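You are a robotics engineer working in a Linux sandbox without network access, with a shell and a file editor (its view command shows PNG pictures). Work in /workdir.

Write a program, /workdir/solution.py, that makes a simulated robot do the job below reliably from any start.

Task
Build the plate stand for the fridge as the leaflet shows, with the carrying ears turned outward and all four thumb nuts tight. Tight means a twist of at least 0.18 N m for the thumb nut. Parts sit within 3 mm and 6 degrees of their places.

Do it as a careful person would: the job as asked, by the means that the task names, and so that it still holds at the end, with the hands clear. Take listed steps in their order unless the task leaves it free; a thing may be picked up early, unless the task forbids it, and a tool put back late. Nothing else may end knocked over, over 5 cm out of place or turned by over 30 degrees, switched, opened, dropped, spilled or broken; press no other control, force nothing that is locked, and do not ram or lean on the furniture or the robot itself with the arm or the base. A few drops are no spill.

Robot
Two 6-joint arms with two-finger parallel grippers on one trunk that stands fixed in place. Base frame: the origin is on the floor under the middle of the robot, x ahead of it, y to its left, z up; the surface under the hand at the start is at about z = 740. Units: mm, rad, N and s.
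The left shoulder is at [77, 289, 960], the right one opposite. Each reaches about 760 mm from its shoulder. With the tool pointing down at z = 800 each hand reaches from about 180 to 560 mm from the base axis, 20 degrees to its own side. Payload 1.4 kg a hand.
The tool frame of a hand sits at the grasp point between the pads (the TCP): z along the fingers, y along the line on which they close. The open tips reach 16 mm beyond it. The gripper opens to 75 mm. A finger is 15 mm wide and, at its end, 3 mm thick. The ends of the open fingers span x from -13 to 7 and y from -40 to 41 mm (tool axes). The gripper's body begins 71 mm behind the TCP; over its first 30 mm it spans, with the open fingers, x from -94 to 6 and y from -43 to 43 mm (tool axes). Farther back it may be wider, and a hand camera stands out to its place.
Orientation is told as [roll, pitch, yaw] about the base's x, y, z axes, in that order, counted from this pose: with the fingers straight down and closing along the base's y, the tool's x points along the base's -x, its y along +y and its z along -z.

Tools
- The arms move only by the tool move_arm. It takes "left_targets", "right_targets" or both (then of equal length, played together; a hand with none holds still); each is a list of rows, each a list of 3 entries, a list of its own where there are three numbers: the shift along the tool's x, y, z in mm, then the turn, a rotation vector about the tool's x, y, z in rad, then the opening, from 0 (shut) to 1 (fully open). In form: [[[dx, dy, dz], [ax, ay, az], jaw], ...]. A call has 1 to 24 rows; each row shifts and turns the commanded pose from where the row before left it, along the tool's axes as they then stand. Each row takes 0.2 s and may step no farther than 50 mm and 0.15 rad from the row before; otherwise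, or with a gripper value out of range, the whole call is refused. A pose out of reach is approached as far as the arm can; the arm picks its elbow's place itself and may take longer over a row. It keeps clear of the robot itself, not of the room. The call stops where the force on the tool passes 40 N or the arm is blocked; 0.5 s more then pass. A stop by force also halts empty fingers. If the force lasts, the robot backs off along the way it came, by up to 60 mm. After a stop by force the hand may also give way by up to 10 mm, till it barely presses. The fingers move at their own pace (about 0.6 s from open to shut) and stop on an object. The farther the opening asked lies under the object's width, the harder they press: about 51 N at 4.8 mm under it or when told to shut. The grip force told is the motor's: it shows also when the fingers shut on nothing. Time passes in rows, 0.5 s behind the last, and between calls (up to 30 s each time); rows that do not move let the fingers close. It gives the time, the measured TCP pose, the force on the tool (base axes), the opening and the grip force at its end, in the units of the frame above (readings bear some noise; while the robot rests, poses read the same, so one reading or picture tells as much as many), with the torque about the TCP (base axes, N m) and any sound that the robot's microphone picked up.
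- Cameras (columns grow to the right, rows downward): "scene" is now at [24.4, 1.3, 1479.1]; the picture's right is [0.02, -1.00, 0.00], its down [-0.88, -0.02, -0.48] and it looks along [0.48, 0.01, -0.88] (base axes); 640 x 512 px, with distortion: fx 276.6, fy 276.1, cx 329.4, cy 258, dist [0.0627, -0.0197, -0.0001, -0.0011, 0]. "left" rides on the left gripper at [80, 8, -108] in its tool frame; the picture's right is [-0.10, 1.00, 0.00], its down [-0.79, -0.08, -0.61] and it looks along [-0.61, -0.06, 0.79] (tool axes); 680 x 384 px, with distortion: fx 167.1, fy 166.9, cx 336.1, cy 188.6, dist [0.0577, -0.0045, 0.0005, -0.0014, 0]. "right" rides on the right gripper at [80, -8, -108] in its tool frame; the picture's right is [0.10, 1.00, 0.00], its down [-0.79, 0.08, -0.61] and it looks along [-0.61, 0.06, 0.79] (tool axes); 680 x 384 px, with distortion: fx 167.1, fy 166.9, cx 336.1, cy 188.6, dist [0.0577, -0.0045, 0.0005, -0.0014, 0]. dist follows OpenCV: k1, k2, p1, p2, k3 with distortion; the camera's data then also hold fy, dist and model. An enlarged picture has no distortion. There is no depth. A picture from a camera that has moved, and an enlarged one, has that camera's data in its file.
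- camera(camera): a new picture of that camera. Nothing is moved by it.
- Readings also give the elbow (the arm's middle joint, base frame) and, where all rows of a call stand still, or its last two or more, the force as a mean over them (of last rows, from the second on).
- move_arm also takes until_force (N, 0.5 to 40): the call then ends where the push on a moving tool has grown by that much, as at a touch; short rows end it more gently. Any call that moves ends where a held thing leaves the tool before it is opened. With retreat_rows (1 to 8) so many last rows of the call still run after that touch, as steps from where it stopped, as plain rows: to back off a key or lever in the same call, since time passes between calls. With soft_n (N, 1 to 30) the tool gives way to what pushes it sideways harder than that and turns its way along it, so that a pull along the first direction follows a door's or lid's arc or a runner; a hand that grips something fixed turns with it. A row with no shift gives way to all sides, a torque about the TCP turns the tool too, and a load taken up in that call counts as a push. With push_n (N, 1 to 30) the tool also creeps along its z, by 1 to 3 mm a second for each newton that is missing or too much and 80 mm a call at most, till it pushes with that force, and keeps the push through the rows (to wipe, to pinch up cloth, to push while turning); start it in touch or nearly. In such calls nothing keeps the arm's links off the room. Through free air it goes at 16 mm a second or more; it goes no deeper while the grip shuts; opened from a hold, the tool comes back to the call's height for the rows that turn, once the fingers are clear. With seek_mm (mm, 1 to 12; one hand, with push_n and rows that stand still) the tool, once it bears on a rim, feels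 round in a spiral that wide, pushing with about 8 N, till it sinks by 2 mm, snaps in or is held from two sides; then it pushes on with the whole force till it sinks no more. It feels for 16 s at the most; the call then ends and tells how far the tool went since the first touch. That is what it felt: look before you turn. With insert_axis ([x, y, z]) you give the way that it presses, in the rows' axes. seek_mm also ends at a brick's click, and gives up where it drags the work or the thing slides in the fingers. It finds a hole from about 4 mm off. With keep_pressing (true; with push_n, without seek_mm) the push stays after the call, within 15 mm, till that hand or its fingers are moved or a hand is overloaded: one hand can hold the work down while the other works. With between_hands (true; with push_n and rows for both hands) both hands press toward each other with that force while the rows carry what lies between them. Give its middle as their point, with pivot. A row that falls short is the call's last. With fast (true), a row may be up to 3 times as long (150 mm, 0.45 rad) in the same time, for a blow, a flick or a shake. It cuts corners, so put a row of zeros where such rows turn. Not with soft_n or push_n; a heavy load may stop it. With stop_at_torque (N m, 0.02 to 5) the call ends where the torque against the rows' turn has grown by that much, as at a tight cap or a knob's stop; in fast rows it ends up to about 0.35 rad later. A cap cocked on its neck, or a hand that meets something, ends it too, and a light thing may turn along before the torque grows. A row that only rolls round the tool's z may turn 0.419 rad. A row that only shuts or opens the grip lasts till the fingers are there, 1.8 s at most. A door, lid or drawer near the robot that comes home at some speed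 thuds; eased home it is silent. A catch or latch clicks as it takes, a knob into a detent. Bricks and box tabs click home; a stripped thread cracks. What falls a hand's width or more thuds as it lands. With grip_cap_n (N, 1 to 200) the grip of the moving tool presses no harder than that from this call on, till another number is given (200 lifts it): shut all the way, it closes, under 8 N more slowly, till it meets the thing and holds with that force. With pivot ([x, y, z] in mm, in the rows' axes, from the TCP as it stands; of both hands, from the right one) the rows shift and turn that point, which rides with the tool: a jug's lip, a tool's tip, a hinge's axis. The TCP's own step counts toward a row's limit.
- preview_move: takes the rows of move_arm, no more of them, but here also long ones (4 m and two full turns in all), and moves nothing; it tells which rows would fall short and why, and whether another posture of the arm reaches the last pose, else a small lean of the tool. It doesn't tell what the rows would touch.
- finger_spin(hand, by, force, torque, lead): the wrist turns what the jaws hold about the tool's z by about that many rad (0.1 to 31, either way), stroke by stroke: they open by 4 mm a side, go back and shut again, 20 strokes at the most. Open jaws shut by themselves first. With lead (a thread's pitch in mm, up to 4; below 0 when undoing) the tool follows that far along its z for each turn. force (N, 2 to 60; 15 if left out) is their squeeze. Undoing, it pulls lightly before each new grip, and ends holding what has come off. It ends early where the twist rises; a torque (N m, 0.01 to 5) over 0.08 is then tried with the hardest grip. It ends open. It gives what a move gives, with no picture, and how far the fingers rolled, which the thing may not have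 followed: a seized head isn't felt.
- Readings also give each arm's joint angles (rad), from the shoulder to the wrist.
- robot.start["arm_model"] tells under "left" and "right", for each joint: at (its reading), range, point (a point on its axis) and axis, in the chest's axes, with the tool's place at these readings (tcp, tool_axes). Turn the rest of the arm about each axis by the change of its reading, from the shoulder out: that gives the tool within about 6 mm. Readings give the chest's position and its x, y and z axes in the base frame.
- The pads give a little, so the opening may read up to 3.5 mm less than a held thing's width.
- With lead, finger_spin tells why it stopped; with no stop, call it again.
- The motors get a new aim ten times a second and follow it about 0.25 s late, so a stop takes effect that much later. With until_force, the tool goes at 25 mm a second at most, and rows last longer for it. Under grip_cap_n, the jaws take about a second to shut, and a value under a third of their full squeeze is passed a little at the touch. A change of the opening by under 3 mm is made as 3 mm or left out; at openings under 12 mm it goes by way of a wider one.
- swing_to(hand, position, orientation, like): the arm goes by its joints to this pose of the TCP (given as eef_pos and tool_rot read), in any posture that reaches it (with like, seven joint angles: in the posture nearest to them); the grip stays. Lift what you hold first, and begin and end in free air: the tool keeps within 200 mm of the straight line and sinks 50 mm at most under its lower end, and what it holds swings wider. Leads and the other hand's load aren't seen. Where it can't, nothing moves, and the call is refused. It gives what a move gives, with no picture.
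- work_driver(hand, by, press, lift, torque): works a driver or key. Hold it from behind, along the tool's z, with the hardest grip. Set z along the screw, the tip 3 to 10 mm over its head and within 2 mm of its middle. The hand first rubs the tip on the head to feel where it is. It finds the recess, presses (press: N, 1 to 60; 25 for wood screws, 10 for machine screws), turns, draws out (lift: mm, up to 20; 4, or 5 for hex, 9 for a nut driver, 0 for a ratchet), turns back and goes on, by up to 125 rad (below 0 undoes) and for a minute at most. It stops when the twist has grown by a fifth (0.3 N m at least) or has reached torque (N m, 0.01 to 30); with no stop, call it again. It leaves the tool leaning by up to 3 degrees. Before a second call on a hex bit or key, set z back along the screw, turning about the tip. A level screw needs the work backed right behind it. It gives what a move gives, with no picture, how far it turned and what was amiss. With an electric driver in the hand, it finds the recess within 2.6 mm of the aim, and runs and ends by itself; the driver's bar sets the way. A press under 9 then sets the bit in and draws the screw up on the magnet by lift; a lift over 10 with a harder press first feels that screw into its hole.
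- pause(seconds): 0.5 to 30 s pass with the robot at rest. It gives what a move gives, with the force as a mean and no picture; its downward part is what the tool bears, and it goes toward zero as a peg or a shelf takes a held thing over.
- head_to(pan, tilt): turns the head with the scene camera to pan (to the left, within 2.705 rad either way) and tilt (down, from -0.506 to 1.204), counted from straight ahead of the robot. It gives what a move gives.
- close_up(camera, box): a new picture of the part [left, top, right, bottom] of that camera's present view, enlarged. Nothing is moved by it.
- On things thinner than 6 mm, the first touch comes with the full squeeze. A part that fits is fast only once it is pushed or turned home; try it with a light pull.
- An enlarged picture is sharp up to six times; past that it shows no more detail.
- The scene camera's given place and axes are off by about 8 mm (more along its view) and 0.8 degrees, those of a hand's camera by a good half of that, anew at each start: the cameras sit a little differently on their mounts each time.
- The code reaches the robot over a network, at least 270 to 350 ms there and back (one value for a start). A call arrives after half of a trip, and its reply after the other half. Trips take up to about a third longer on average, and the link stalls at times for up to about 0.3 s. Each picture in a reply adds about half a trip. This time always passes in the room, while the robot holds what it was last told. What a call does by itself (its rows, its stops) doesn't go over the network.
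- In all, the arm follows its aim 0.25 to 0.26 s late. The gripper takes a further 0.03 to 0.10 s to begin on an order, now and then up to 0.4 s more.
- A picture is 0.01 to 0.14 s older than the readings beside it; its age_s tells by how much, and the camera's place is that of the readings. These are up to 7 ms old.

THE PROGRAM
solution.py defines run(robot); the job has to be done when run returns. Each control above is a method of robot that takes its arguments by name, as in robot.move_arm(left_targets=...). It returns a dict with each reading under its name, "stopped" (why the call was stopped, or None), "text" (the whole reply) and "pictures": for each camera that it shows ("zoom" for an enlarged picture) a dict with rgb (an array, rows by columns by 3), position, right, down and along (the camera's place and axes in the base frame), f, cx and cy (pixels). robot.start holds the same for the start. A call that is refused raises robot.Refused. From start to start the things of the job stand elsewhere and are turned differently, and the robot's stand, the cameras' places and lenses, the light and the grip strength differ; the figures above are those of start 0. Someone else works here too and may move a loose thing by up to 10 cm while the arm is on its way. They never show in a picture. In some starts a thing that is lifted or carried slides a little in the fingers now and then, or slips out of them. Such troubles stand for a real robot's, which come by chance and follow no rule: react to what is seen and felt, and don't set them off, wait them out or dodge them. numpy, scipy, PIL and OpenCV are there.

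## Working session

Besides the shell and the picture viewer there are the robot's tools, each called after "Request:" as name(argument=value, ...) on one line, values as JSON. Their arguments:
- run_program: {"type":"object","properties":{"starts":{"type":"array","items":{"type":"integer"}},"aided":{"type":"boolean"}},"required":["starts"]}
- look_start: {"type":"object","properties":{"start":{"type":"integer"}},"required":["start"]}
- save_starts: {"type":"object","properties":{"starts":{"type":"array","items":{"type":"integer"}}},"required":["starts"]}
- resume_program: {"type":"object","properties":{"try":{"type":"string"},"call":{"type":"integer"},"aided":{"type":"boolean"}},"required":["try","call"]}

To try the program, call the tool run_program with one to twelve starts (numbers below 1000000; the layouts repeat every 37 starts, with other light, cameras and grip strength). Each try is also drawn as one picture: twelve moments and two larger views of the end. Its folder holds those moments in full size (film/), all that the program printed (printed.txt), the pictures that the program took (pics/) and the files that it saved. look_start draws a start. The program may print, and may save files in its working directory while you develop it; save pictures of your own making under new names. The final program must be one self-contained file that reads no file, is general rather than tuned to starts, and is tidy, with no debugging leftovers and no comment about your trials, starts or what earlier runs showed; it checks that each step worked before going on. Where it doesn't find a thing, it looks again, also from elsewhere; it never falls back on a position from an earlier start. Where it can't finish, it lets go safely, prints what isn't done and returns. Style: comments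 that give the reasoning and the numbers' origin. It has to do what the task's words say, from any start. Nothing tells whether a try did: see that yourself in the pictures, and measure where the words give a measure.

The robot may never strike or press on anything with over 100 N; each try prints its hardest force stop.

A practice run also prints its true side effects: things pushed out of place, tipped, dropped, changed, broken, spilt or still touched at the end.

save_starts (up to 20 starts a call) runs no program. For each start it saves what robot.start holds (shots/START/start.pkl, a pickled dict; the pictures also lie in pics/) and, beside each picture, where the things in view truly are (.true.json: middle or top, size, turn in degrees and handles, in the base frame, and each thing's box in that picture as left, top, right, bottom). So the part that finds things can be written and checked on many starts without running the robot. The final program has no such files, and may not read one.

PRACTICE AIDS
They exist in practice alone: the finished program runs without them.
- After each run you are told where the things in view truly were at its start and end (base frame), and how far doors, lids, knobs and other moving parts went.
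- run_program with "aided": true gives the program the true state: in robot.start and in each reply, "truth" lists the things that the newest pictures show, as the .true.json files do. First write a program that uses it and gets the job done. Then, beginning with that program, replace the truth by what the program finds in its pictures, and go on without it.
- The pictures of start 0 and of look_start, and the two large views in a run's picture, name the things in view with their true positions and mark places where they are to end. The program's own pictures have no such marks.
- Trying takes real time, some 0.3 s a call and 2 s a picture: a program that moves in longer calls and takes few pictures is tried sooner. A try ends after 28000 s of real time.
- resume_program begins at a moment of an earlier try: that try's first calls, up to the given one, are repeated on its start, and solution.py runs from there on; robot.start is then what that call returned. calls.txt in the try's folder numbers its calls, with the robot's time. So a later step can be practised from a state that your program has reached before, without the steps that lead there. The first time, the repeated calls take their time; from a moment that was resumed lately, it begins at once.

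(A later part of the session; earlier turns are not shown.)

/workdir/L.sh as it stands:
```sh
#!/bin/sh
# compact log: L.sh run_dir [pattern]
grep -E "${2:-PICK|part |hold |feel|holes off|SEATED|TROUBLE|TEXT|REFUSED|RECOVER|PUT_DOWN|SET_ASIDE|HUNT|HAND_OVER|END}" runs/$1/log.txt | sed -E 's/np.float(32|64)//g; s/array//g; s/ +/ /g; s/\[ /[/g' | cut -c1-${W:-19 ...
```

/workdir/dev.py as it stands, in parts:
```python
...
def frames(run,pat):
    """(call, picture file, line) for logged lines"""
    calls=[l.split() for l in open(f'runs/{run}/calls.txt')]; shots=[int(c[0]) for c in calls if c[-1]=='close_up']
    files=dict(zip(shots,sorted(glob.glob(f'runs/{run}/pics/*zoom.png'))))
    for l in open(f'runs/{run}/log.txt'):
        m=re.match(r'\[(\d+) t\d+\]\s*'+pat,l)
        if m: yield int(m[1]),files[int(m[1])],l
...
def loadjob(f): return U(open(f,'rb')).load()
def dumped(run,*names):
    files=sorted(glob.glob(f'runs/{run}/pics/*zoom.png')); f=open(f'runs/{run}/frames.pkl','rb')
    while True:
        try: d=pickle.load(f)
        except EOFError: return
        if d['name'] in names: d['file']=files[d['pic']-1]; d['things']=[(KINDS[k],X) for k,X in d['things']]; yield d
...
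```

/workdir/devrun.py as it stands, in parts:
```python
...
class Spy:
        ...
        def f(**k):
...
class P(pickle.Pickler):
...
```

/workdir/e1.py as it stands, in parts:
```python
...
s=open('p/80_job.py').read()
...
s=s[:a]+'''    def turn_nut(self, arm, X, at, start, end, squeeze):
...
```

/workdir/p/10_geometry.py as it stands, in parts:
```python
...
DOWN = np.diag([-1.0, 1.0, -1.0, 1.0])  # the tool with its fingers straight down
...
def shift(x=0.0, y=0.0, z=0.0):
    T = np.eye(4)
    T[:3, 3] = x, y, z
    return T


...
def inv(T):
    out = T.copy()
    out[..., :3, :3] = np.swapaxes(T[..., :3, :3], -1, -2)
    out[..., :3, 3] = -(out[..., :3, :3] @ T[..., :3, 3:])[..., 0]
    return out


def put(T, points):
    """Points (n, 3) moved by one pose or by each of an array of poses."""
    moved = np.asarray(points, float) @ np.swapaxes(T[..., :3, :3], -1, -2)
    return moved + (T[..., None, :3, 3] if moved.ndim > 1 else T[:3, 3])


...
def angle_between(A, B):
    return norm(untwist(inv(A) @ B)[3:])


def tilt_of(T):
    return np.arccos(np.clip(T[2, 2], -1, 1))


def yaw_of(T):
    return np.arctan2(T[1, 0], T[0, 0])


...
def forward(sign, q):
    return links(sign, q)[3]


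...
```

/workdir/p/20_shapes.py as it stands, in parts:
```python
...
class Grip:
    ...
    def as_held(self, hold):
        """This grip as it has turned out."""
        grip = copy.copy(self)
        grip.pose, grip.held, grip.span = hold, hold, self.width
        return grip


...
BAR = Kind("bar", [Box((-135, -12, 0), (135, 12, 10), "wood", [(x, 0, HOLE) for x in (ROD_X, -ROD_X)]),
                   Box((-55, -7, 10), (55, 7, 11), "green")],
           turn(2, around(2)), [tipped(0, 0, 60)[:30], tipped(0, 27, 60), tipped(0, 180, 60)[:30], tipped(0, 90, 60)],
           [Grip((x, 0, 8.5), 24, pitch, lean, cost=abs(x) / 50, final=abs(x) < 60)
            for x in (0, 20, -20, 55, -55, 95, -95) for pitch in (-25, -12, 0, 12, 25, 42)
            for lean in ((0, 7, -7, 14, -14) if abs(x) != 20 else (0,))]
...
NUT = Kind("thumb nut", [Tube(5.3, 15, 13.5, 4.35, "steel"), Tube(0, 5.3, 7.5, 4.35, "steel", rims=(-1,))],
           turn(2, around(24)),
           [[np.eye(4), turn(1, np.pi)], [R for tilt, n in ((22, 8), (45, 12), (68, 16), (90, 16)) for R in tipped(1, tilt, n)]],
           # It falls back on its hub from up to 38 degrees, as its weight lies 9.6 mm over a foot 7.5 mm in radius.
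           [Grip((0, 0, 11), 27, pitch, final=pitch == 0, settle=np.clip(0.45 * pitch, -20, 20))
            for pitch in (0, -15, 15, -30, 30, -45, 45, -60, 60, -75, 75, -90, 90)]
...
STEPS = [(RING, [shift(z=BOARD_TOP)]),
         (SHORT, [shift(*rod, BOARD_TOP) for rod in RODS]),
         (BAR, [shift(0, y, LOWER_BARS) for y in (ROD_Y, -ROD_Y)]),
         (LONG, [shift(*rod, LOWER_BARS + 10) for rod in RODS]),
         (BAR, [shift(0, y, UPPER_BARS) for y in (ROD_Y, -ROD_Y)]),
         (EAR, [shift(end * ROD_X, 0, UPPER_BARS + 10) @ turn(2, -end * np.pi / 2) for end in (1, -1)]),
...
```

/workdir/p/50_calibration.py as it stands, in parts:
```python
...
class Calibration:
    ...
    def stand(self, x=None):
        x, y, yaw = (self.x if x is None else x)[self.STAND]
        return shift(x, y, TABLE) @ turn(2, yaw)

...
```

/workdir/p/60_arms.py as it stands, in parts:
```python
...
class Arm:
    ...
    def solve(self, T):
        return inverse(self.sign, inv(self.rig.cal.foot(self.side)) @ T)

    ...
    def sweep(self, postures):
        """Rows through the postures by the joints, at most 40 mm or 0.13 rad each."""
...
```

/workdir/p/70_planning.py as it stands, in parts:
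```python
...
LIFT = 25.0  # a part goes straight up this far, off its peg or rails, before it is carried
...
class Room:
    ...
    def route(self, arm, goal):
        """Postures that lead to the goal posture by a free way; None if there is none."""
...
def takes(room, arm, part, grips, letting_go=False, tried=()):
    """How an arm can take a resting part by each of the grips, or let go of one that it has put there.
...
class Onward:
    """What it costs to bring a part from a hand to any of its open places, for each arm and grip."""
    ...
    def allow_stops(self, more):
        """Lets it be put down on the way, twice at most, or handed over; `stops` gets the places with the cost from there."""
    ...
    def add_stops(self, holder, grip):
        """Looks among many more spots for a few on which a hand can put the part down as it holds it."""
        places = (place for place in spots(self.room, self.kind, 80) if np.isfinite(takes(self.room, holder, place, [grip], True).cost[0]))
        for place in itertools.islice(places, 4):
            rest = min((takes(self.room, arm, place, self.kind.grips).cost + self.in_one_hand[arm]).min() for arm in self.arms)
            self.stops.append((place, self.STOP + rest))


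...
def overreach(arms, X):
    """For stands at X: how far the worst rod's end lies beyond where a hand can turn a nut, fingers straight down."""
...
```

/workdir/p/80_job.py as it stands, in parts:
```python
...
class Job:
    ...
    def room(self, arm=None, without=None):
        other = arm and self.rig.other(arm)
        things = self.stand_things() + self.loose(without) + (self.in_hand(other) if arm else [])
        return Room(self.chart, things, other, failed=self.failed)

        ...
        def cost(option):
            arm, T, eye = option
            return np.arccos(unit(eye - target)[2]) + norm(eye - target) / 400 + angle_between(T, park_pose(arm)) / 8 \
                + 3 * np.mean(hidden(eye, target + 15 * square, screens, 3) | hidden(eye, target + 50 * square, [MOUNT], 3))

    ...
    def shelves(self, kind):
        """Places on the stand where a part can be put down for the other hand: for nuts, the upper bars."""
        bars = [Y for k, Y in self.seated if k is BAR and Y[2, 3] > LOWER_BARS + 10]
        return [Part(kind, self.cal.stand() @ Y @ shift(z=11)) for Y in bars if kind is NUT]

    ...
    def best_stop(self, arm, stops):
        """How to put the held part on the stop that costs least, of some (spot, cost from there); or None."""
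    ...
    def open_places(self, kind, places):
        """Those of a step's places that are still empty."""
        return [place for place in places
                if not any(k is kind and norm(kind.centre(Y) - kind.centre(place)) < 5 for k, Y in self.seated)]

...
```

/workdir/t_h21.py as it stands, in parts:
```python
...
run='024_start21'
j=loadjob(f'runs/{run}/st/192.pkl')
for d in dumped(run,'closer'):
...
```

```bash
cd /workdir && cat p/40_survey.py
```

```text
# ------------------------------------------------------------------------------------ survey

MAT = 8.0  # thickness of the kit's mats, and again the height of the rails on them
CARD, LEAN = 330.0, 0.15  # the leaflet's height at most, and how much it leans back at least
LEVEL = (20, 20, 10, 0.03, 0.03, 0.1)  # how far off the stand may seem to a camera that is a little off


def lying(kind, height, rocking):
    """How far a resting part may be from its guess: `height` mm up or down, its ends `rocking` mm more."""
    return 15, 15, height, rocking / kind.size, rocking / kind.size, 0.1


class Part:
    def __init__(self, kind, X, good=1.0, close=False):
        self.kind, self.X, self.good = kind, X, good
        self.close = close  # whether X comes from a hand's camera

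    @property
    def centre(self):
        return self.kind.centre(self.X)

    @property
    def thing(self):
        return self.kind.body, self.X

    def is_near(self, other):
        return self.kind is other.kind and norm(self.centre - other.centre) < 17


def morph(layer, operation, rows, columns):
    return cv2.morphologyEx(layer, operation, np.ones((rows, columns)))


def blobs(layer, rows, columns, least):
    """The groups of more than `least` cells, largest first, where gaps of so many cells don't part a group."""
    _, labels, stats, _ = cv2.connectedComponentsWithStats(morph(layer, cv2.MORPH_CLOSE, rows, columns))
    return [cv2.findNonZero(layer * (labels == k)) for k in 1 + np.argsort(-stats[1:, 4]) if stats[k, 4] > least]


class Chart:
    """The table from above in 5 mm cells: its extent, the mats on it, and where the leaflet stands."""

    def __init__(self, view, things):
        self.x, self.y = np.arange(150, 900, 5.0), np.arange(-800, 850, 5.0)
        grid = np.dstack(np.meshgrid(self.x, self.y, indexing="ij"))
        bare = np.uint8(~np.any([view.silhouette(body, X) for body, X in things], axis=0))

        def layer(image, height):
            u = view.pixels(np.insert(grid, 2, height, axis=2))
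            return np.uint8(view.read(image, u) * view.inside(u) > 0.5)

        wood = morph(layer(view.colours["wood"], TABLE), cv2.MORPH_OPEN, 3, 3)
        # The table is 1.2 m wide; what else is orange stands beside it.
        deep = wood.sum(0) > 25
        middle = self.y[np.convolve(deep, np.ones(240), "same").argmax()]
        self.sides = self.y[deep & (abs(self.y - middle) < 630)][[0, -1]]
        across = (self.y >= self.sides[0]) & (self.y <= self.sides[1])
        self.table = np.uint8(np.outer((self.x >= self.x[wood.sum(1) > 40][0]) & (self.x < 800), across))
        # Unless its near edge shows beside the mounting plate, it goes on out of the picture and under the plate.
        shown = layer(np.ones_like(view.colours["wood"]), TABLE) * (across & (abs(self.y) > 530))
        self.edge = 5 + self.x[(self.x < 280) & (shown.sum(1) > 8) & ((shown & wood).sum(1) < 0.2 * shown.sum(1))].max(initial=105)
        inner = morph(self.table, cv2.MORPH_ERODE, 1, 9)
        # The leaflet is the one large white thing; the near edge of its outline is where it stands.
        white = layer(view.colours["white"] * bare, TABLE) & inner & (self.x > 500)[:, None]
        self.leaflet = None
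        for cells in blobs(morph(white, cv2.MORPH_OPEN, 2, 7), 5, 15, 400)[:1]:
            card = cv2.fillConvexPoly(np.zeros_like(white), cv2.convexHull(cells), 1)
            near = np.where(card.any(0), self.x[card.argmax(0)], np.inf)
            foot = np.flatnonzero(near < np.median(near[np.isfinite(near)]) + 45)
            line = cv2.fitLine(np.float32(np.column_stack([self.y[foot], near[foot]])), cv2.DIST_FAIR, 3, 0.01, 0.01)[:, 0]
            self.leaflet = np.array([(line[3] + (y - line[2]) * line[1] / line[0], y) for y in self.y[foot[[0, -1]]]])
            self.table &= 1 - morph(card, cv2.MORPH_DILATE, 3, 7)
        # The mats are the large blue-grey rectangles; parts on them cut them into strips.
        grey = layer(view.colours["grey"] * bare, TABLE + MAT) & self.table & inner
        self.mats = np.zeros_like(grey)
        for cells in blobs(morph(grey, cv2.MORPH_OPEN, 2, 7), 19, 7, 500):
            cv2.fillConvexPoly(self.mats, np.int32(np.round(cv2.boxPoints(cv2.minAreaRect(cells)))), 1)
        # Edges on the mats that are none of the things are rails and pegs.
        edges = np.float32(morph(bare, cv2.MORPH_ERODE, 9, 9) & (norm(np.dstack(view.slopes), axis=2) > 3 * view.noise))
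        self.clutter = layer(2.5 * cv2.GaussianBlur(edges, (0, 0), 2), TABLE + 2 * MAT) & morph(self.mats, cv2.MORPH_ERODE, 5, 5)

    def read(self, layer, points):
        i, j = (np.round((points[..., k] - axis[0]) / 5).astype(int) for k, axis in enumerate((self.x, self.y)))
        return (layer[i.clip(0, len(self.x) - 1), j.clip(0, len(self.y) - 1)] > 0) & (i >= 0)

    def on_table(self, points):
        return self.read(self.table, np.maximum(points, (260, -np.inf, 0))) & (points[..., 0] > self.edge + 10)

    def height(self, points):
        return TABLE + MAT * self.read(self.mats, points)


def floor_under(chart, kind, X, stand):
    """The height on which a part's lowest point probably lies."""
    x, y, _ = put(inv(stand), kind.centre(X))
    if abs(x) < 135 and abs(y) < 75:
        return TABLE + (BOSS_TOP if np.hypot(x, y) < 50 else BOARD_TOP)
    core = balls(kind.body, X)
    on_mat = chart.read(chart.mats, core[core[:, 2] - core[:, 3] < kind.bottom(X) + 5]).mean()
    # Bars and ears are laid out on rails, though an ear may have slipped off them.
    return TABLE + ramp(on_mat, 0.1, 0.6) * MAT * {BAR: 2, EAR: 1.6}.get(kind, 1)


def seed_map(view, colour, scale):
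    """High where a part of that colour may be."""
    if colour != "steel":
        return view.colours[colour].copy()
    # A steel nut differs little from the mat, but it has edges that run every way.
    gx, gy = ((g / view.noise).clip(-5, 5) for g in view.slopes)
    xx, xy, yy = (cv2.GaussianBlur((a * b).sum(2), (0, 0), 8 * scale) for a, b in ((gx, gx), (gx, gy), (gy, gy)))
    weaker = (xx + yy) / 2 - np.hypot((xx - yy) / 2, xy)
    # Its dark bore is filled in first, and then the thin seams along other things' edges are taken out.
    steel = morph(view.colours["steel"], cv2.MORPH_CLOSE, int(8 * scale), int(8 * scale))
    steel = morph(steel, cv2.MORPH_OPEN, int(10 * scale), int(10 * scale))
    return ramp(np.sqrt(weaker.clip(0)), 1.0, 2.2) * cv2.GaussianBlur(steel, (0, 0), 5 * scale)


def merit(view, kind, fit):
    """How surely a fit is a real part (0 to 1)."""
    # From close by the outline says nearly all; and in the hand's shadow, white takes on the table's colour.
    benefit = 0.8 * ramp(view.scale(fit.X[:3, 3]), 1.8, 3)
    # An outline that is mostly hidden fits anywhere.
    share = fit.count / max(1, len(view.outline([(kind.body, fit.X)])[0]))
    good = fit.good * max(benefit, ramp(fit.colour, 0.4, 0.8)) * ramp(share, 0.1, 0.6)
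    if kind is NUT and good:
        # Gloss on the table and light from pine on the mat look like steel too, but they go on beyond the outline.
        pixel = view.scale(fit.X[:3, 3])
        round_it = view.silhouette(kind.body, fit.X, int(7 * pixel)) & ~view.silhouette(kind.body, fit.X, int(3 * pixel))
        good = min(1.0, 1.15 * good) * ramp(view.colours["steel"][round_it].mean(), 0.55, 0.2)
    return float(good)


# The order of the search, the usual ways to lie first: the colour that gives a part away, over
# what radius it is averaged (mm), its least peak, and the kinds with the group of rests that may show so.
SEEDS = (("green", 4, 0.5, ((RING, 0), (BAR, 0), (EAR, 0), (EAR, 1), (BAR, 1), (EAR, 2))),
         ("black", 5, 0.6, ((LONG, 0), (LONG, 1))),
         ("white", 4, 0.5, ((SHORT, 0), (SHORT, 1))),
         ("pine", 7, 0.3, ((BAR, 2), (BAR, 3))),
         ("steel", 2, 0.3, ((NUT, 0), (NUT, 1))))
SURE, SEEN, LIKELY, DOUBTFUL = 0.72, 0.62, 0.5, 0.38  # shares of an outline that lie on edges


def search(view, chart, stand, known, wanted):
    """The loose parts in a view, other than the things already known; `wanted` counts them by kind."""
    ground = view.ground(np.dstack(np.meshgrid(*map(np.arange, view.size))), TABLE)
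    open_ = chart.on_table(ground)
    near, by_plate = open_ & (ground[..., 0] < 300), np.zeros_like(open_)
    open_[near] = ~view.hidden(ground[near], [MOUNT], 2)
    # The plate's black rim can pass for a long sleeve, where the camera is off by up to 2 degrees.
    by_plate[near] = view.hidden(ground[near], [MOUNT], 3 + 0.035 * norm(view.camera[:3, 3] - (PLATE.hi[0], 0, PLATE.hi[2])))
    scale = view.scale(view.ground(view.size / 2, TABLE))
    margin, known, found = 1 + int(2 * scale), list(known), []
    # A part that has slipped may lie on the board, so of the stand only boss and rods are left out.
    for body, X in known:
        open_ &= ~view.silhouette(body[1:] if body is STAND.body else body, X, margin)
    board = view.silhouette(STAND.body[:1], stand, margin)

    def lacking(kind):
        return sum(p.kind is kind and p.good > SURE for p in found) < wanted.get(kind, 0)

    for colour, radius, least, kinds in SEEDS:
        rest = seed_map(view, colour, scale) * (open_ & ~{"pine": board, "black": by_plate}.get(colour, np.False_))
        for _ in range(16):
            _, height, _, seed = cv2.minMaxLoc(cv2.GaussianBlur(rest, (0, 0), radius * scale))
            if height < least or not any(lacking(kind) for kind, _ in kinds):
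                break
            best = None
            for kind, which in kinds:
                if lacking(kind) and (best is None or best.good < SURE):
                    guesses = [kind.resting(R, np.zeros(2), TABLE + (BOARD_TOP if board[seed[::-1]] else 6)) for R in kind.rests[which]]
                    guesses = [shift(*view.ground(seed, kind.centre(X)[2])[:2]) @ X for X in guesses]
                    fit = view.match(kind, guesses, 55 if colour == "green" and kind is BAR else kind.size,
                                     lying(kind, kind.size / 16, 2.5), [MOUNT, *known], seed=seed)
                    good = merit(view, kind, fit)
                    # A disc seen aslant also fits at the mirrored tilt, so a rarer way to lie has to fit clearly better.
                    needed = DOUBTFUL if best is None else best.good + 0.12 * (best.kind is kind and (kind.round or tilt_of(fit.X) > 1.2))
                    if view.silhouette(kind.body, fit.X, margin)[seed[::-1]] and good > needed:
                        best = Part(kind, fit.X, good)
            if best and not any(best.is_near(part) and best.good < part.good + 0.1 for part in found):
                # One view can't tell near from high: slide it along the ray onto what it lies on.
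                lift = floor_under(chart, best.kind, best.X, stand) - best.kind.bottom(best.X)
                best.X = shift(*(view.ground(view.pixels(best.centre), best.centre[2] + lift) - best.centre)) @ best.X
                best.X = view.fit([(best.kind.body, np.eye(4))], best.X, lying(best.kind, 2, 4),
                                  others=view.overlapping([MOUNT, *known], best.centre, best.kind.size), widths=(3, 2, 2)).X
                found = [part for part in found if not best.is_near(part)] + [best]
                if best.good > LIKELY:
                    covered = view.silhouette(*best.thing, margin)
                    open_ &= ~covered
                    rest[covered] = 0
                    known.append(best.thing)
            cv2.circle(rest, seed, int(max(16, 4 * radius) * scale), 0, -1)
    found.sort(key=lambda p: -p.good)
    return [p for kind, count in wanted.items() for p in [p for p in found if p.kind is kind][:count]]


def find_again(view, part, others, thorough):
    """A part close to where it was seen, and how surely. If thorough, it may also lie in another way."""
    kind, options = part.kind, [[part.X]]
    if thorough:
        options += [[kind.resting(R, part.centre, kind.bottom(part.X)) for R in rests] for rests in kind.rests]
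    best = part.X, 0.0
    for guesses in options:
        fit = view.match(kind, guesses, 16, lying(kind, 5, 4), others)
        good = merit(view, kind, fit)
        # A flat part's outline is much the same either way up, so to be turned over it has to fit clearly better.
        turned = kind is BAR and fit.X[:3, 2] @ part.X[:3, 2] < 0.7 or kind is EAR and tilt_of(fit.X) > 1.2 + tilt_of(best[0])
        if good > best[1] + 0.15 * turned:
            best = fit.X, good
        if best[1] > 0.8:
            break
    return best


def find_held(view, kind, tool, hold):
    """A part in the fingers. The pads leave it free to slide along them and to swivel about the closing line."""
    X, pads = tool @ inv(hold), tool @ shift(z=TIP - 7)
    sigma, scale = np.array([4, 0.7, 3, 0.015, 0.06, 0.015]), view.scale(pads[:3, 3])
    starts = [X]
    for pitch in (0, 0.07, -0.07, 0.2, -0.2):
        start = pads @ turn(1, pitch) @ inv(pads) @ X
        step = view.slide([(kind.body, start)], int(9 * scale))[1]
        starts.append(shift(*view.camera[:3, :2] @ step / scale) @ start)

    def worth(fit):
        # Seen end on, a sleeve's top alone fits at many tilts; but mostly a part stays as it was taken.
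        moved = untwist(inv(pads) @ fit.X @ inv(X) @ pads)
        return fit.explained - 5 * np.log1p(np.square(moved / (5, 1, 5, 0.015, 0.015, 0.015))).sum()

    return max((view.fit([(kind.body, np.eye(4))], start, sigma, X, tool, [MOUNT], (12, 9, 6, 4, 3, 2, 2)) for start in starts), key=worth)


def find_in_air(view, kind, X, others):
    """A part that the other hand holds out, near X."""
    scale = view.scale(kind.centre(X))
    step = view.slide([(kind.body, X)], int(min(14 * scale, 100)))[1]
    fits = [view.fit([(kind.body, np.eye(4))], start, (5, 5, 5, 0.04, 0.04, 0.04), X, others=others, widths=(14, 11, 8, 6, 4, 3, 2, 2))
            for start in (X, shift(*view.camera[:3, :2] @ step / scale) @ X)]
    return max(fits, key=lambda fit: fit.explained)


def find_stand(view, seated):
    """The stand, with the parts that are in it, anywhere in a view."""
    scale = view.scale(view.ground(view.size / 2, TABLE))
    peaks = cv2.GaussianBlur(view.colours["pine"], (0, 0), 50 * scale)
    best = None
    for _ in range(3):
        seed = cv2.minMaxLoc(peaks)[3]
        guesses = [shift(*view.ground(seed, TABLE + BOARD_TOP)[:2], TABLE) @ R for R in STAND.rests[0]]
        if seated:
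            guesses += [X @ turn(2, np.pi) for X in guesses]
        fit = view.match(STAND, guesses, 110, LEVEL, extra=seated)
        fit = view.fit([(STAND.body, np.eye(4)), *seated], fit.X, LEVEL, widths=(12, 10, 8, 6, 4, 3, 2, 2))
        if best is None or fit.good > best.good:
            best = fit
        if best.good > SURE:
            break
        cv2.circle(peaks, seed, int(120 * scale), 0, -1)
    return best
```

```bash
cd /workdir && sed -n 618,628p runs/031_start36/calls.txt | cut -c1-200; sed -n 1,142p p/10_geometry.py | sed -n 75,142p; ls runs/031_start36/st | sort -n | tail -4; cat > t_a.py <<'EOF'
from dev import *
job=loadjob('runs/031_start36/st/610.pkl')
print(job.chart.sides, job.chart.edge, job.chart.leaflet)
EOF
OMP_NUM_THREADS=1 python t_a.py
```

```text
618 1748.6 s move_arm
619 1749.9 s move_arm
620 1751.9 s move_arm
621 1752.2 s close_up
622 1770.7 s move_arm
623 1774.3 s move_arm
624 1775.3 s swing_to
625 1779.1 s move_arm
626 1779.4 s close_up
627 1779.9 s close_up
628 1780.4 s close_up


def tilt_of(T):
    return np.arccos(np.clip(T[2, 2], -1, 1))


def yaw_of(T):
    return np.arctan2(T[1, 0], T[0, 0])


def upright(T):
    return shift(*T[:3, 3]) @ turn(2, yaw_of(T))


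def around(count):
    return np.arange(count) * 2 * np.pi / count


# -------------------------------------------------------------------------------- kinematics
# Link lengths and joint ranges are those of robot.start["arm_model"], in closed form.

LOW = np.array([-2.583, -1.536, 0.035, -1.536, 0.035, -2.059])
HIGH = np.array([3.019, 2.059, 3.054, 1.536, 3.107, 2.059])
UPPER_ARM, FOREARM, WRIST_LINK = 264.0, np.hypot(245, 60), 74.05
STRAIGHT = np.arctan2(60, 245)  # the elbow's reading when the arm is stretched
TCP = np.array([44.0, 0.0, 166.3])  # from the wrist point, in tool axes
FLANGE = turn(1, np.pi / 2) @ shift(*TCP)


def links(sign, q):
    """Frames of the elbow, the wrist's pitch joint, the wrist point and the tool."""
    q = np.moveaxis(q, -1, 0)
    shoulder = shift(60, 300 * sign, 960) @ turn(2, -sign * q[0]) @ shift(20) @ turn(1, q[1])
    elbow = shoulder @ shift(z=UPPER_ARM) @ turn(1, q[2] - np.pi / 2)
    pitch = elbow @ shift(245, 0, 60) @ turn(1, q[3])
    wrist = pitch @ shift(WRIST_LINK)
    tool = wrist @ turn(2, sign * (q[4] - np.pi / 2)) @ turn(0, -sign * q[5]) @ FLANGE
    return elbow, pitch, wrist, tool


def forward(sign, q):
    return links(sign, q)[3]


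def inverse(sign, T):
    """Joint angles (elbow up) for one tool pose or an array of them; NaN where out of reach."""
    w = T[..., :3, 3] - T[..., :3, :3] @ TCP - [60, 300 * sign, 960]
    azimuth = np.arctan2(w[..., 1], w[..., 0])
    L = turn(2, -azimuth) @ T
    lean = np.arcsin(np.clip(L[..., 1, 2], -1, 1))
    pitch = np.arctan2(-L[..., 2, 2], L[..., 0, 2])
    M = turn(2, -lean) @ turn(1, -pitch) @ L
    x = np.hypot(w[..., 0], w[..., 1]) - 20 - WRIST_LINK * np.cos(pitch)
    h = w[..., 2] + WRIST_LINK * np.sin(pitch)
    c = (x * x + h * h - UPPER_ARM ** 2 - FOREARM ** 2) / (2 * UPPER_ARM * FOREARM)
    bend = np.arccos(np.where(abs(c) < 1, c, np.nan))
    lift = np.arctan2(x, h) - np.arctan2(FOREARM * np.sin(bend), UPPER_ARM + FOREARM * np.cos(bend))
    elbow = bend + STRAIGHT
    return np.stack([-sign * azimuth, lift, elbow, pitch - lift - elbow + np.pi / 2,
                     np.pi / 2 + sign * lean, -sign * np.arctan2(M[..., 2, 1], M[..., 1, 1])], -1)


def slack(q):
    """How far a posture keeps from the joints' ends and from a stretched elbow (rad)."""
    ends = np.minimum(q - LOW, HIGH - q).min(-1)
    return np.nan_to_num(np.minimum(ends, (q[..., 2] - STRAIGHT - 0.25) / 2), nan=-1)


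593.pkl
600.pkl
603.pkl
610.pkl
[-525.  670.] 190.0 [[ 652.51 -210.  ]
 [ 667.32  235.  ]]
```

```bash
cd /workdir && cat > t_a.py <<'EOF'
from dev import *
job=loadjob('runs/031_start36/st/610.pkl')
d=[d for d in dumped('031_start36','hold') if d['call']==621][0]
arm=job.arms[1]; part=job.parts[0]; job.parts=[]
X=d['things'][0][1]; T=d['tool']
hold=inv(X)@T
def setq(arm,q,opening):
    r=q-arm.offsets; s=arm.rig.state; s[arm.side+'_joint angles']=np.insert(r,2,0); P=forward(arm.sign,r)
    s[arm.side+'_eef_pos']=P[:3,3]; s[arm.side+'_tool_rot']=Rotation.from_matrix((P@DOWN)[:3,:3]).as_euler('xyz'); s[arm.side+'_opening']=opening
setq(arm,arm.solve(T),25.1); arm.jaw=0
g=min(NUT.grips,key=lambda g:min(angle_between(S@g.held,hold) for S in NUT.same))
arm.part,arm.grip,arm.hold=part,g,hold
print(arm.q,[ (round(tilt_of(g.held@DOWN),2),g.final,g.cost) for g in NUT.grips])
places=job.open_places(NUT,STEPS[-1][1])
onward=Onward(job.room(),job.arms,NUT,job.cal.stand(),places); onward.allow_stops(job.shelves(NUT))
grip=arm.grip.as_held(arm.hold)
plan=job.best_stop(arm,onward.stops); print('stop',plan and plan['tool'])
if not plan:
    onward.add_stops(arm,grip); plan=job.best_stop(arm,onward.stops); print('stop2',plan and plan['tool'])
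goal=arm.solve(shift(z=LIFT)@plan['tool'])
way=job.room(arm).route(arm,goal); print(way)
path=arm.sweep(way); fr=arm.frames(path)
for k,q in enumerate(path): print(k,q,fr[3][k,:3,3].round(),fr[0][k,:3,3].round(),fr[1][k,:3,3].round())
EOF
OMP_NUM_THREADS=1 python t_a.py; grep -n "^NUT\|^class Grip" -A22 p/20_shapes.py | sed -n 1,75p
```

```text
[ 0.37  0.37  2.39  0.01  0.85 -1.06] [(np.float64(0.0), True, 0.0), (np.float64(0.26), False, 0.1111111111111111), (np.float64(0.26), False, 0.1111111111111111), (np.float64(0.52), False, 0.4444444444444444), (np.float64(0.52), False, 0.4444444444444444), (np.float64(0.79), False, 1.0), (np.float64(0.79), False, 1.0), (np.float64(1.05), False, 1.7777777777777777), (np.float64(1.05), False, 1.7777777777777777), (np.float64(1.31), False, 2.777777777777778), (np.float64(1.31), False, 2.777777777777778), (np.float64(1.57), False, 4.0), (np.float64(1.57), False, 4.0), (np.float64(1.83), False, 2.777777777777778), (np.float64(2.27), False, 1.234567901234568), (np.float64(2.71), False, 0.308641975308642), (np.float64(3.14), False, 0.0), (np.float64(2.71), False, 0.308641975308642), (np.float64(2.27), False, 1.234567901234568), (np.float64(1.83), False, 2.777777777777778)]
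stop [[ -0.19  -0.81   0.55 252.18]
 [ -0.26   0.58   0.77  53.76]
 [ -0.95  -0.    -0.32 931.77]
 [  0.     0.     0.     1.  ]]
[[ 0.4   0.36  2.39  0.12  1.01 -1.  ]
 [-0.2  -0.57  2.17  1.19  0.63 -1.69]
 [ 1.17 -1.12  2.25 -0.03  1.74  0.16]
 [ 1.12 -0.12  2.55 -0.52  1.73  0.06]]
0 [ 0.38  0.37  2.39  0.04  0.89 -1.04] [ 325. -114.  781.] [ 161. -257. 1206.] [ 299. -204. 1002.]
1 [ 0.39  0.36  2.39  0.08  0.96 -1.02] [ 318. -124.  776.] [ 158. -256. 1207.] [ 297. -201. 1004.]
2 [ 0.39  0.36  2.39  0.11  0.99 -1.01] [ 315. -129.  774.] [ 157. -256. 1208.] [ 296. -199. 1005.]
3 [ 0.4   0.36  2.39  0.12  1.01 -1.  ] [ 314. -131.  773.] [ 157. -256. 1208.] [ 296. -199. 1006.]
4 [ 0.36  0.3   2.37  0.18  0.99 -1.04] [ 321. -137.  791.] [ 145. -265. 1213.] [ 299. -208. 1021.]
5 [ 0.29  0.19  2.35  0.31  0.94 -1.13] [ 331. -151.  826.] [ 119. -280. 1220.] [ 302. -227. 1053.]
6 [ 0.21  0.07  2.32  0.45  0.89 -1.21] [ 336. -166.  861.] [  92. -291. 1224.] [ 298. -247. 1085.]
7 [ 0.14 -0.04  2.29  0.58  0.85 -1.29] [ 336. -182.  897.] [  63. -298. 1224.] [ 289. -266. 1117.]
8 [ 0.07 -0.15  2.27  0.71  0.8  -1.38] [ 331. -197.  931.] [  34. -301. 1221.] [ 274. -285. 1147.]
9 [-0.01 -0.26  2.24  0.84  0.76 -1.46] [ 321. -211.  965.] [   5. -299. 1215.] [ 254. -301. 1175.]
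10 [-0.08 -0.38  2.21  0.97  0.71 -1.54] [ 307. -223.  996.] [ -23. -293. 1205.] [ 228. -313. 1200.]
11 [-0.15 -0.49  2.18  1.1   0.67 -1.63] [ 288. -231. 1025.] [ -49. -284. 1193.] [ 198. -321. 1223.]
12 [-0.19 -0.54  2.17  1.16  0.64 -1.67] [ 277. -234. 1038.] [ -61. -278. 1185.] [ 182. -324. 1233.]
13 [-0.2  -0.57  2.17  1.19  0.63 -1.69] [ 273. -235. 1043.] [ -66. -275. 1182.] [ 175. -324. 1237.]
14 [-0.17 -0.58  2.17  1.16  0.66 -1.65] [ 273. -232. 1044.] [ -69. -278. 1180.] [ 173. -320. 1237.]
15 [-0.11 -0.6   2.17  1.11  0.71 -1.57] [ 275. -227. 1046.] [ -75. -285. 1177.] [ 168. -312. 1239.]
16 [-0.06 -0.63  2.18  1.06  0.75 -1.49] [ 276. -221. 1049.] [ -81. -292. 1173.] [ 162. -305. 1240.]
17 [ 0.   -0.65  2.18  1.01  0.8  -1.41] [ 277. -215. 1053.] [ -86. -300. 1170.] [ 156. -299. 1241.]
18 [ 0.06 -0.67  2.18  0.95  0.85 -1.33] [ 279. -208. 1058.] [ -91. -309. 1166.] [ 149. -293. 1242.]
19 [ 0.12 -0.7   2.19  0.9   0.9  -1.25] [ 280. -201. 1065.] [ -95. -318. 1162.] [ 142. -288. 1243.]
20 [ 0.18 -0.72  2.19  0.85  0.95 -1.17] [ 280. -193. 1072.] [ -98. -328. 1158.] [ 135. -284. 1243.]
21 [ 0.24 -0.75  2.19  0.8   0.99 -1.09] [ 280. -185. 1081.] [-101. -338. 1154.] [ 128. -281. 1244.]
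22 [ 0.3  -0.77  2.2   0.74  1.04 -1.01] [ 279. -176. 1091.] [-103. -348. 1149.] [ 120. -278. 1244.]
23 [ 0.36 -0.79  2.2   0.69  1.09 -0.93] [ 277. -167. 1101.] [-104. -359. 1145.] [ 113. -277. 1244.]
24 [ 0.42 -0.82  2.21  0.64  1.14 -0.85] [ 274. -158. 1113.] [-104. -370. 1141.] [ 106. -276. 1244.]
25 [ 0.48 -0.84  2.21  0.59  1.18 -0.77] [ 270. -149. 1125.] [-103. -381. 1136.] [  99. -276. 1244.]
26 [ 0.54 -0.86  2.21  0.54  1.23 -0.69] [ 265. -140. 1138.] [-102. -392. 1131.] [  92. -276. 1244.]
27 [ 0.6  -0.89  2.22  0.48  1.28 -0.61] [ 258. -132. 1151.] [ -99. -404. 1127.] [  85. -277. 1244.]
28 [ 0.66 -0.91  2.22  0.43  1.33 -0.53] [ 251. -124. 1165.] [ -96. -415. 1122.] [  79. -279. 1243.]
29 [ 0.72 -0.94  2.22  0.38  1.38 -0.45] [ 243. -118. 1180.] [ -92. -426. 1117.] [  73. -282. 1242.]
30 [ 0.77 -0.96  2.23  0.33  1.42 -0.37] [ 233. -112. 1195.] [ -87. -437. 1112.] [  67. -285. 1242.]
31 [ 0.83 -0.98  2.23  0.27  1.47 -0.29] [ 223. -107. 1210.] [ -81. -448. 1107.] [  62. -289. 1241.]
32 [ 0.89 -1.01  2.24  0.22  1.52 -0.21] [ 212. -104. 1226.] [ -74. -458. 1101.] [  58. -293. 1240.]
33 [ 0.95 -1.03  2.24  0.17  1.57 -0.13] [ 200. -102. 1242.] [ -66. -468. 1096.] [  54. -298. 1239.]
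34 [ 1.01 -1.06  2.24  0.12  1.62 -0.05] [ 188. -102. 1258.] [ -58. -478. 1091.] [  51. -303. 1237.]
35 [ 1.07 -1.08  2.25  0.06  1.66  0.03] [ 176. -104. 1274.] [ -48. -487. 1085.] [  48. -309. 1236.]
36 [ 1.13 -1.1   2.25  0.01  1.71  0.11] [ 164. -108. 1289.] [ -38. -495. 1080.] [  46. -314. 1234.]
37 [ 1.16 -1.11  2.25 -0.02  1.74  0.15] [ 158. -110. 1297.] [ -33. -499. 1077.] [  45. -317. 1233.]
38 [ 1.17 -1.12  2.25 -0.03  1.74  0.16] [ 156. -111. 1300.] [ -31. -500. 1076.] [  45. -318. 1233.]
39 [ 1.17 -1.07  2.27 -0.05  1.74  0.16] [ 163.  -97. 1291.] [ -29. -495. 1086.] [  51. -305. 1232.]
40 [ 1.16 -0.99  2.29 -0.09  1.74  0.15] [ 176.  -69. 1269.] [ -25. -484. 1106.] [  61. -280. 1227.]
41 [ 1.16 -0.9   2.32 -0.14  1.74  0.14] [ 189.  -43. 1245.] [ -21. -471. 1125.] [  72. -256. 1220.]
42 [ 1.16 -0.81  2.35 -0.18  1.74  0.13] [ 201.  -20. 1218.] [ -15. -456. 1143.] [  82. -233. 1210.]
43 [ 1.15 -0.72  2.37 -0.22  1.74  0.12] [ 212.   -0. 1188.] [  -9. -440. 1159.] [  92. -212. 1198.]
44 [ 1.15 -0.63  2.4  -0.27  1.74  0.11] [ 222.   17. 1157.] [  -2. -423. 1174.] [ 101. -193. 1184.]
45 [ 1.14 -0.54  2.42 -0.31  1.74  0.1 ] [ 230.   31. 1124.] [   5. -405. 1187.] [ 110. -176. 1168.]
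46 [ 1.14 -0.45  2.45 -0.36  1.74  0.1 ] [ 238.   42. 1089.] [  13. -386. 1198.] [ 118. -161. 1150.]
47 [ 1.13 -0.36  2.48 -0.4   1.74  0.09] [ 244.   50. 1054.] [  22. -366. 1207.] [ 124. -149. 1131.]
48 [ 1.13 -0.27  2.5  -0.45  1.73  0.08] [ 248.   54. 1018.] [  31. -346. 1214.] [ 130. -138. 1112.]
49 [ 1.12 -0.19  2.53 -0.49  1.73  0.07] [251.  55. 982.] [  41. -325. 1220.] [ 135. -130. 1091.]
50 [ 1.12 -0.14  2.54 -0.51  1.73  0.06] [252.  54. 964.] [  46. -315. 1222.] [ 137. -127. 1081.]
51 [ 1.12 -0.12  2.55 -0.52  1.73  0.06] [252.  54. 957.] [  48. -310. 1222.] [ 138. -125. 1077.]
155:class Grip:
156-    """A way to hold a part: the tool's pose in the part's frame, and the width that is held.
157-
158-    The pads' middle, 7 mm short of the tips, comes to `point`; the jaws close along the part's
159-    y, turned by `yaw`. `pitch` tips the tool about that line (above 0: the camera goes down).
160-    `side` (180: from below) and `lean` tip it the other way, and `skew` adds to the yaw. The jaws
161-    take lean and skew out as they shut, so `held` is the tool's pose from then on. Only a `final` grip can put the part in its place. A part that rights
162-    itself may be put down `settle` degrees aslant; `release` is its pose then, counted from
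163-    that in which it comes to rest.
164-    """
165-
166-    def __init__(self, point, width, pitch=0, lean=0, side=0, yaw=0, skew=0, cost=0.0, final=True, settle=0):
167-        self.pose, self.held = (shift(*point) @ turn(2, np.radians(yaw + k * skew)) @ turn(0, np.radians(side + k * lean))
168-                                @ turn(1, -np.radians(pitch)) @ DOWN @ shift(z=7 - TIP) for k in (1, 0))
169-        self.span = width / np.cos(np.radians(skew)) + 20 * np.tan(np.radians(abs(skew)))  # what the open jaws have to clear
170-        self.release = shift(*point) @ shift(z=abs(settle) / 10) @ turn(1, np.radians(settle)) @ inv(shift(*point))
171-        self.width, self.final = width, final and not side
172-        self.cost = cost + (pitch / 45) ** 2 + abs(lean) / 5 + abs(skew) / 3
173-
174-    def as_held(self, hold):
175-        """This grip as it has turned out."""
176-        grip = copy.copy(self)
177-        grip.pose, grip.held, grip.span = hold, hold, self.width
--
255:NUT = Kind("thumb nut", [Tube(5.3, 15, 13.5, 4.35, "steel"), Tube(0, 5.3, 7.5, 4.35, "steel", rims=(-1,))],
256-           turn(2, around(24)),
257-           [[np.eye(4), turn(1, np.pi)], [R for tilt, n in ((22, 8), (45, 12), (68, 16), (90, 16)) for R in tipped(1, tilt, n)]],
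258-           # It falls back on its hub from up to 38 degrees, as its weight lies 9.6 mm over a foot 7.5 mm in radius.
259-           [Grip((0, 0, 11), 27, pitch, final=pitch == 0, settle=np.clip(0.45 * pitch, -20, 20))
260-            for pitch in (0, -15, 15, -30, 30, -45, 45, -60, 60, -75, 75, -90, 90)]
261-           + [Grip((0, 0, 7), 27, pitch, side=180) for pitch in range(-75, 76, 25)])
262-KIT = {RING: 1, SHORT: 4, BAR: 4, LONG: 4, EAR: 2, NUT: 4}
263-
264-# The leaflet's steps 2 to 8: the kind of part, and its places in the stand's frame. Each layer
265-# lies on the one before. An ear's lip is on its +y side, which has to point away from the middle.
266-LOWER_BARS = BOARD_TOP + 58
267-UPPER_BARS = LOWER_BARS + 10 + 78
268-STEPS = [(RING, [shift(z=BOARD_TOP)]),
269-         (SHORT, [shift(*rod, BOARD_TOP) for rod in RODS]),
270-         (BAR, [shift(0, y, LOWER_BARS) for y in (ROD_Y, -ROD_Y)]),
271-         (LONG, [shift(*rod, LOWER_BARS + 10) for rod in RODS]),
272-         (BAR, [shift(0, y, UPPER_BARS) for y in (ROD_Y, -ROD_Y)]),
273-         (EAR, [shift(end * ROD_X, 0, UPPER_BARS + 10) @ turn(2, -end * np.pi / 2) for end in (1, -1)]),
274-         (NUT, [shift(*rod, UPPER_BARS + 14) for rod in RODS])]
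275-
276-
```

```bash
cd /workdir && W=330 ./L.sh 031_start32 "survey|CARRY|SET_ASIDE|PICK|TROUBLE|STOCK|CLOSER" | head -24;  W=330 ./L.sh 031_start31 "survey|CARRY|SET_ASIDE|STOCK" | head -4; cat > t_a.py <<'EOF'
from dev import *
import os
def st(run,call):
    fs=sorted(int(f[:-4]) for f in os.listdir(f'runs/{run}/st')); c=max(f for f in fs if f<=call); return loadjob(f'runs/{run}/st/{c}.pkl')
job=st('031_start31',186)
X=job.cal.stand(); print(X[:3,3],np.degrees(yaw_of(X)),'over',overreach(job.arms,X))
places=job.open_places(BAR,STEPS[2][1]); print([put(X,p[:3,3]) for p in places])
for part in job.parts:
    if part.kind is BAR:
        room=job.room(without=part)
        print(part.centre,[takes(room,a,part,BAR.grips).cost.min() for a in job.arms])
        on=Onward(room,job.arms,BAR,X,places); print([on.cost[a].min() for a in job.arms])
print(len(job.failed))
EOF
OMP_NUM_THREADS=1 python t_a.py; sed -n 205,254p p/20_shapes.py
```

```text
[8 t11] survey [505.17 27.01] 91 [('ri', 359, -304, 755, 0, 0.89), ('sh', 536, -343, 777, 1, 0.98), ('sh', 526, -240, 777, 1, 0.98), ('sh', 688, -311, 769, 1, 0.98), ('sh', 645, -260, 777, 2, 0.95), ('ba', 431, 330, 761, 0, 0.98), ('ba', 539, 330, 761, 0, 0.94), ('ba', 501, 427, 758, 3, 0.91), ('ba', 592, 329, 762, 0, 0.88), ('l
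[25 t76] STOCK done
[29 t81] survey [492.86 26.99] 91 [('ri', 344, -303, 755, 0, 0.89), ('sh', 521, -343, 777, 1, 0.98), ('sh', 512, -240, 777, 1, 0.98), ('sh', 673, -313, 769, 1, 0.98), ('sh', 638, -264, 769, 1, 0.89), ('ba', 421, 331, 761, 0, 0.98), ('ba', 529, 330, 761, 0, 0.95), ('ba', 491, 426, 759, 3, 0.9), ('ba', 582, 329, 762, 0, 0.87), ('l
[29 t81] PICK right ring [344.53 -303.17 755.13]
[53 t150] PICK right short sleeve [521.63 -343.43 777.19]
[75 t208] PICK right short sleeve [512.41 -240.33 777.16]
[97 t268] PICK right short sleeve [638.26 -264.21 769.22]
[119 t328] PICK right short sleeve [672.8 -315.24 768.96]
[150 t389] survey [493.27 26.84] 91 [('ba', 421, 330, 761, 0, 0.98), ('ba', 529, 329, 761, 0, 0.95), ('ba', 491, 426, 759, 3, 0.9), ('ba', 582, 329, 762, 0, 0.88), ('lo', 574, -366, 786, 1, 0.95), ('lo', 574, -312, 786, 1, 0.94), ('lo', 574, -258, 786, 1, 0.92), ('lo', 575, -204, 786, 1, 0.89), ('ea', 354, 178, 763, 6, 0.76), ('
[150 t389] SET_ASIDE
[150 t389] PICK left thumb nut [294.7 -159.14 759.01]
[168 t449] CARRY_STAND
[188 t497] survey [351.99 -81.04] -178 [('ba', 421, 331, 761, 0, 0.98), ('ba', 529, 330, 761, 0, 0.95), ('ba', 491, 427, 759, 3, 0.9), ('ba', 582, 329, 761, 0, 0.87), ('lo', 574, -366, 786, 1, 0.95), ('lo', 574, -257, 786, 1, 0.94), ('lo', 574, -312, 786, 1, 0.94), ('lo', 575, -203, 786, 1, 0.9), ('ea', 354, 179, 763, 6, 0.76), 
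[188 t497] PICK left bar [421.44 331.38 761.8 ]
[210 t568] PICK left bar [529.15 330.34 761.85]
[223 t614] PICK right bar [460. 60. 745.5]
[247 t669] PICK right long sleeve [574.13 -366.02 786.85]
[268 t720] PICK right long sleeve [574.81 -257.98 786.78]
[289 t769] PICK right long sleeve [577.99 -316.44 783.97]
[311 t815] PICK right long sleeve [579.41 -206.25 783.35]
[338 t865] survey [351.97 -81.54] -178 [('ba', 582, 329, 762, 0, 0.89), ('ba', 491, 426, 759, 3, 0.88), ('ea', 353, 178, 763, 5, 0.72), ('ea', 323, 321, 762, 6, 0.71), ('th', 259, 79, 748, 5, 0.95), ('th', 376, -180, 755, 2, 0.86), ('th', 345, -402, 753, 59, 0.71), ('th', 462, -201, 755, 1, 0.64)]
[338 t865] PICK left bar [491.14 426.83 759.02]
[360 t923] PICK left bar [582.37 329.33 762.22]
[385 t974] PICK right ear [353.94 178.88 763.75]
[8 t12] survey [407.19 36.51] 97 [('ri', 236, -233, 755, 1, 0.78), ('sh', 590, -275, 769, 1, 0.98), ('sh', 450, -347, 777, 1, 0.94), ('sh', 609, -231, 769, 0, 0.91), ('sh', 539, -109, 769, 0, 0.88), ('ba', 347, 364, 761, 0, 0.97), ('ba', 394, 366, 768, 88, 0.48), ('ba', 452, 386, 762, 0, 0.48), ('ba', 511, 402, 753, 0, 0.44), ('
[32 t126] STOCK done
[36 t132] survey [417.77 29.43] 96 [('ri', 240, -236, 755, 1, 0.73), ('sh', 592, -286, 769, 1, 0.96), ('sh', 451, -355, 777, 0, 0.94), ('sh', 613, -243, 769, 0, 0.88), ('sh', 546, -119, 769, 0, 0.86), ('ba', 422, 369, 763, 1, 0.98), ('ba', 369, 362, 764, 1, 0.97), ('ba', 528, 391, 763, 0, 0.95), ('ba', 475, 378, 762, 0, 0.95), (
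[155 t451] survey [417.83 29.7 ] 96 [('ba', 422, 369, 763, 1, 0.98), ('ba', 369, 362, 764, 1, 0.97), ('ba', 528, 391, 763, 0, 0.95), ('ba', 475, 378, 762, 0, 0.95), ('lo', 488, -313, 786, 1, 0.92), ('lo', 489, -259, 786, 1, 0.91), ('lo', 487, -367, 786, 1, 0.89), ('lo', 489, -205, 786, 1, 0.85), ('ea', 235, 385, 765, 14, 0.87), 
[417.18  29.76 740.  ] 96.05549498416968 over 57.10524761350763
[array([461.93,  34.51, 816.  ])]
[528.97 391.98 763.21] [np.float64(0.002791087608784437), np.float64(inf)]
[np.float64(inf), np.float64(inf)]
[366.08 359.7  761.71] [np.float64(0.0), np.float64(17.477714678192804)]
[np.float64(inf), np.float64(inf)]
[473.04 380.57 760.82] [np.float64(0.0), np.float64(inf)]
[np.float64(inf), np.float64(inf)]
0


def sleeve(name, length, colour):
    over = shift(z=length) @ turn(1, np.pi)
    grips = [Grip((0, 0, z), 18, pitch, cost=cost) for z, cost in ((length - 15, 0), (length / 2, 0.5))
             for pitch in (-25, -12, 0, 15, 28, 40, 50, 60, 75, 90)]
    # Far off, the fingers have to point outward. If it stands, its very top keeps the camera off the table.
    grips += [Grip((0, 0, length - 7), 18, pitch, cost=1) for pitch in (55, 60, 65)]
    grips += [Grip((0, 0, length - 12), 18, pitch, final=False) for pitch in (-42, -55, -70)]
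    return Kind(name, [Tube(0, length, 9, 4.5, colour, chamfer=1.2)], [*turn(2, around(24)), *(turn(2, around(24)) @ over)],
                [[np.eye(4)], tipped(1, 90, 24)[:12]], grips)


ROD_X, ROD_Y, ROD_TOP, BOARD_TOP, BOSS_TOP = 120.0, 45.0, 192.0, 18.0, 23.0
SHOULDER = 177.0  # below its thread, a rod is a little thicker
RODS = [(x * ROD_X, y * ROD_Y) for x in (1, -1) for y in (1, -1)]
HOLE = 4.8  # radius of the holes in bars and ears

# Board and boss have rounded edges, which show 2 mm lower than their tops.
STAND = Kind("base", [Box((-134.7, -74.6, 4.2), (134.7, 74.6, BOARD_TOP - 2), "pine"),
                      Tube(BOARD_TOP - 2, BOSS_TOP - 1.8, 50.8, 0, "grey", rims=(1,))]
             + [Tube(*size, at=rod, rims=rims) for rod in RODS
                for size, rims in (((BOARD_TOP, ROD_TOP - 1, 3.9), ()), ((ROD_TOP - 1, ROD_TOP, 3.1), (1,)))],
             turn(2, around(2)), [tipped(0, 0, 72)[:36]], [])
RING = Kind("ring", [Tube(0, 14, 60, 52, "green")], [*turn(2, around(24)), *(turn(2, around(24)) @ shift(z=14) @ turn(1, np.pi))],
            [[np.eye(4)]], [Grip((0, 56, 14), 8, pitch, yaw=yaw) for yaw in (0, 180) for pitch in (0, 15)])
SHORT = sleeve("short sleeve", 58, "white")
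LONG = sleeve("long sleeve", 78, "black")
BAR = Kind("bar", [Box((-135, -12, 0), (135, 12, 10), "wood", [(x, 0, HOLE) for x in (ROD_X, -ROD_X)]),
                   Box((-55, -7, 10), (55, 7, 11), "green")],
           turn(2, around(2)), [tipped(0, 0, 60)[:30], tipped(0, 27, 60), tipped(0, 180, 60)[:30], tipped(0, 90, 60)],
           [Grip((x, 0, 8.5), 24, pitch, lean, cost=abs(x) / 50, final=abs(x) < 60)
            for x in (0, 20, -20, 55, -55, 95, -95) for pitch in (-25, -12, 0, 12, 25, 42)
            for lean in ((0, 7, -7, 14, -14) if abs(x) != 20 else (0,))]
           # Far off, the hand only reaches with its fingers pointing outward.
           + [Grip((x, 0, 8.5), 24, 42, lean, skew=skew, final=False) for x in (0, 55, -55, 85, -85, 118, -118)
              for skew, lean in ((20, 0), (-20, 0), (20, 9), (-20, -9), (35, 0), (-35, 0), (35, 5), (-35, -5), (45, 0), (-45, 0), (45, 5), (-45, -5))]
           + [Grip((x, y, z), width, pitch, lean, side, cost=abs(x) / 100) for x in (65, -65, 95, -95) for pitch in (-25, 0, 20, 42)
              for y, z, width, side, leans in ((0, 1.5, 24, 180, (0, 10, -10)), (-5, 5, 10, 90, (0,)), (5, 5, 10, -90, (0,))) for lean in leans],
           [(ROD_X, 0), (-ROD_X, 0)])
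EAR = Kind("ear", [Box((-57, -12, 0), (57, 12, 4), "green", [(x, 0, HOLE) for x in (ROD_Y, -ROD_Y)]),
                   Box((-24, 12, 0), (24, 28.3, 4), "green"), Box((-24, 28.3, 0), (24, 32, 15.5), "green")],
           [np.eye(4)], [tipped(0, 0, 36), tipped(0, 15, 36) + tipped(0, -15, 36), tipped(0, 164, 36)],
           [Grip((x, 10, z), 44, pitch, side=side, yaw=yaw, cost=abs(x) / 24) for yaw in (0, 180) for pitch in (-20, 0, 15, 28, 40)
            for x, z, side in ((0, 6, 0), (12, 6, 0), (-12, 6, 0), (14, -3, 180), (-14, -3, 180))]
           # Where the hand has no room for these: leaning away from its lip, by the lip's ends, or by one end of its strip.
           + [Grip((0, 10, 9), 44, pitch, lean * np.cos(np.radians(yaw)), yaw=yaw) for yaw in (0, 180) for pitch in (0, 20) for lean in (10, 18)]
           + [Grip((0, 25, 7), 48, pitch, lean, yaw=yaw, cost=1) for yaw in (90, -90) for pitch in (-25, 0, 20, 40, 55) for lean in (0, 10, -10)]
           + [Grip((x, 0, 6), 24, pitch, yaw=yaw, cost=2, final=False) for yaw in (0, 180) for pitch in (-25, 0, 20, 40) for x in (42, -42)],
           [(ROD_Y, 0), (-ROD_Y, 0)])
```

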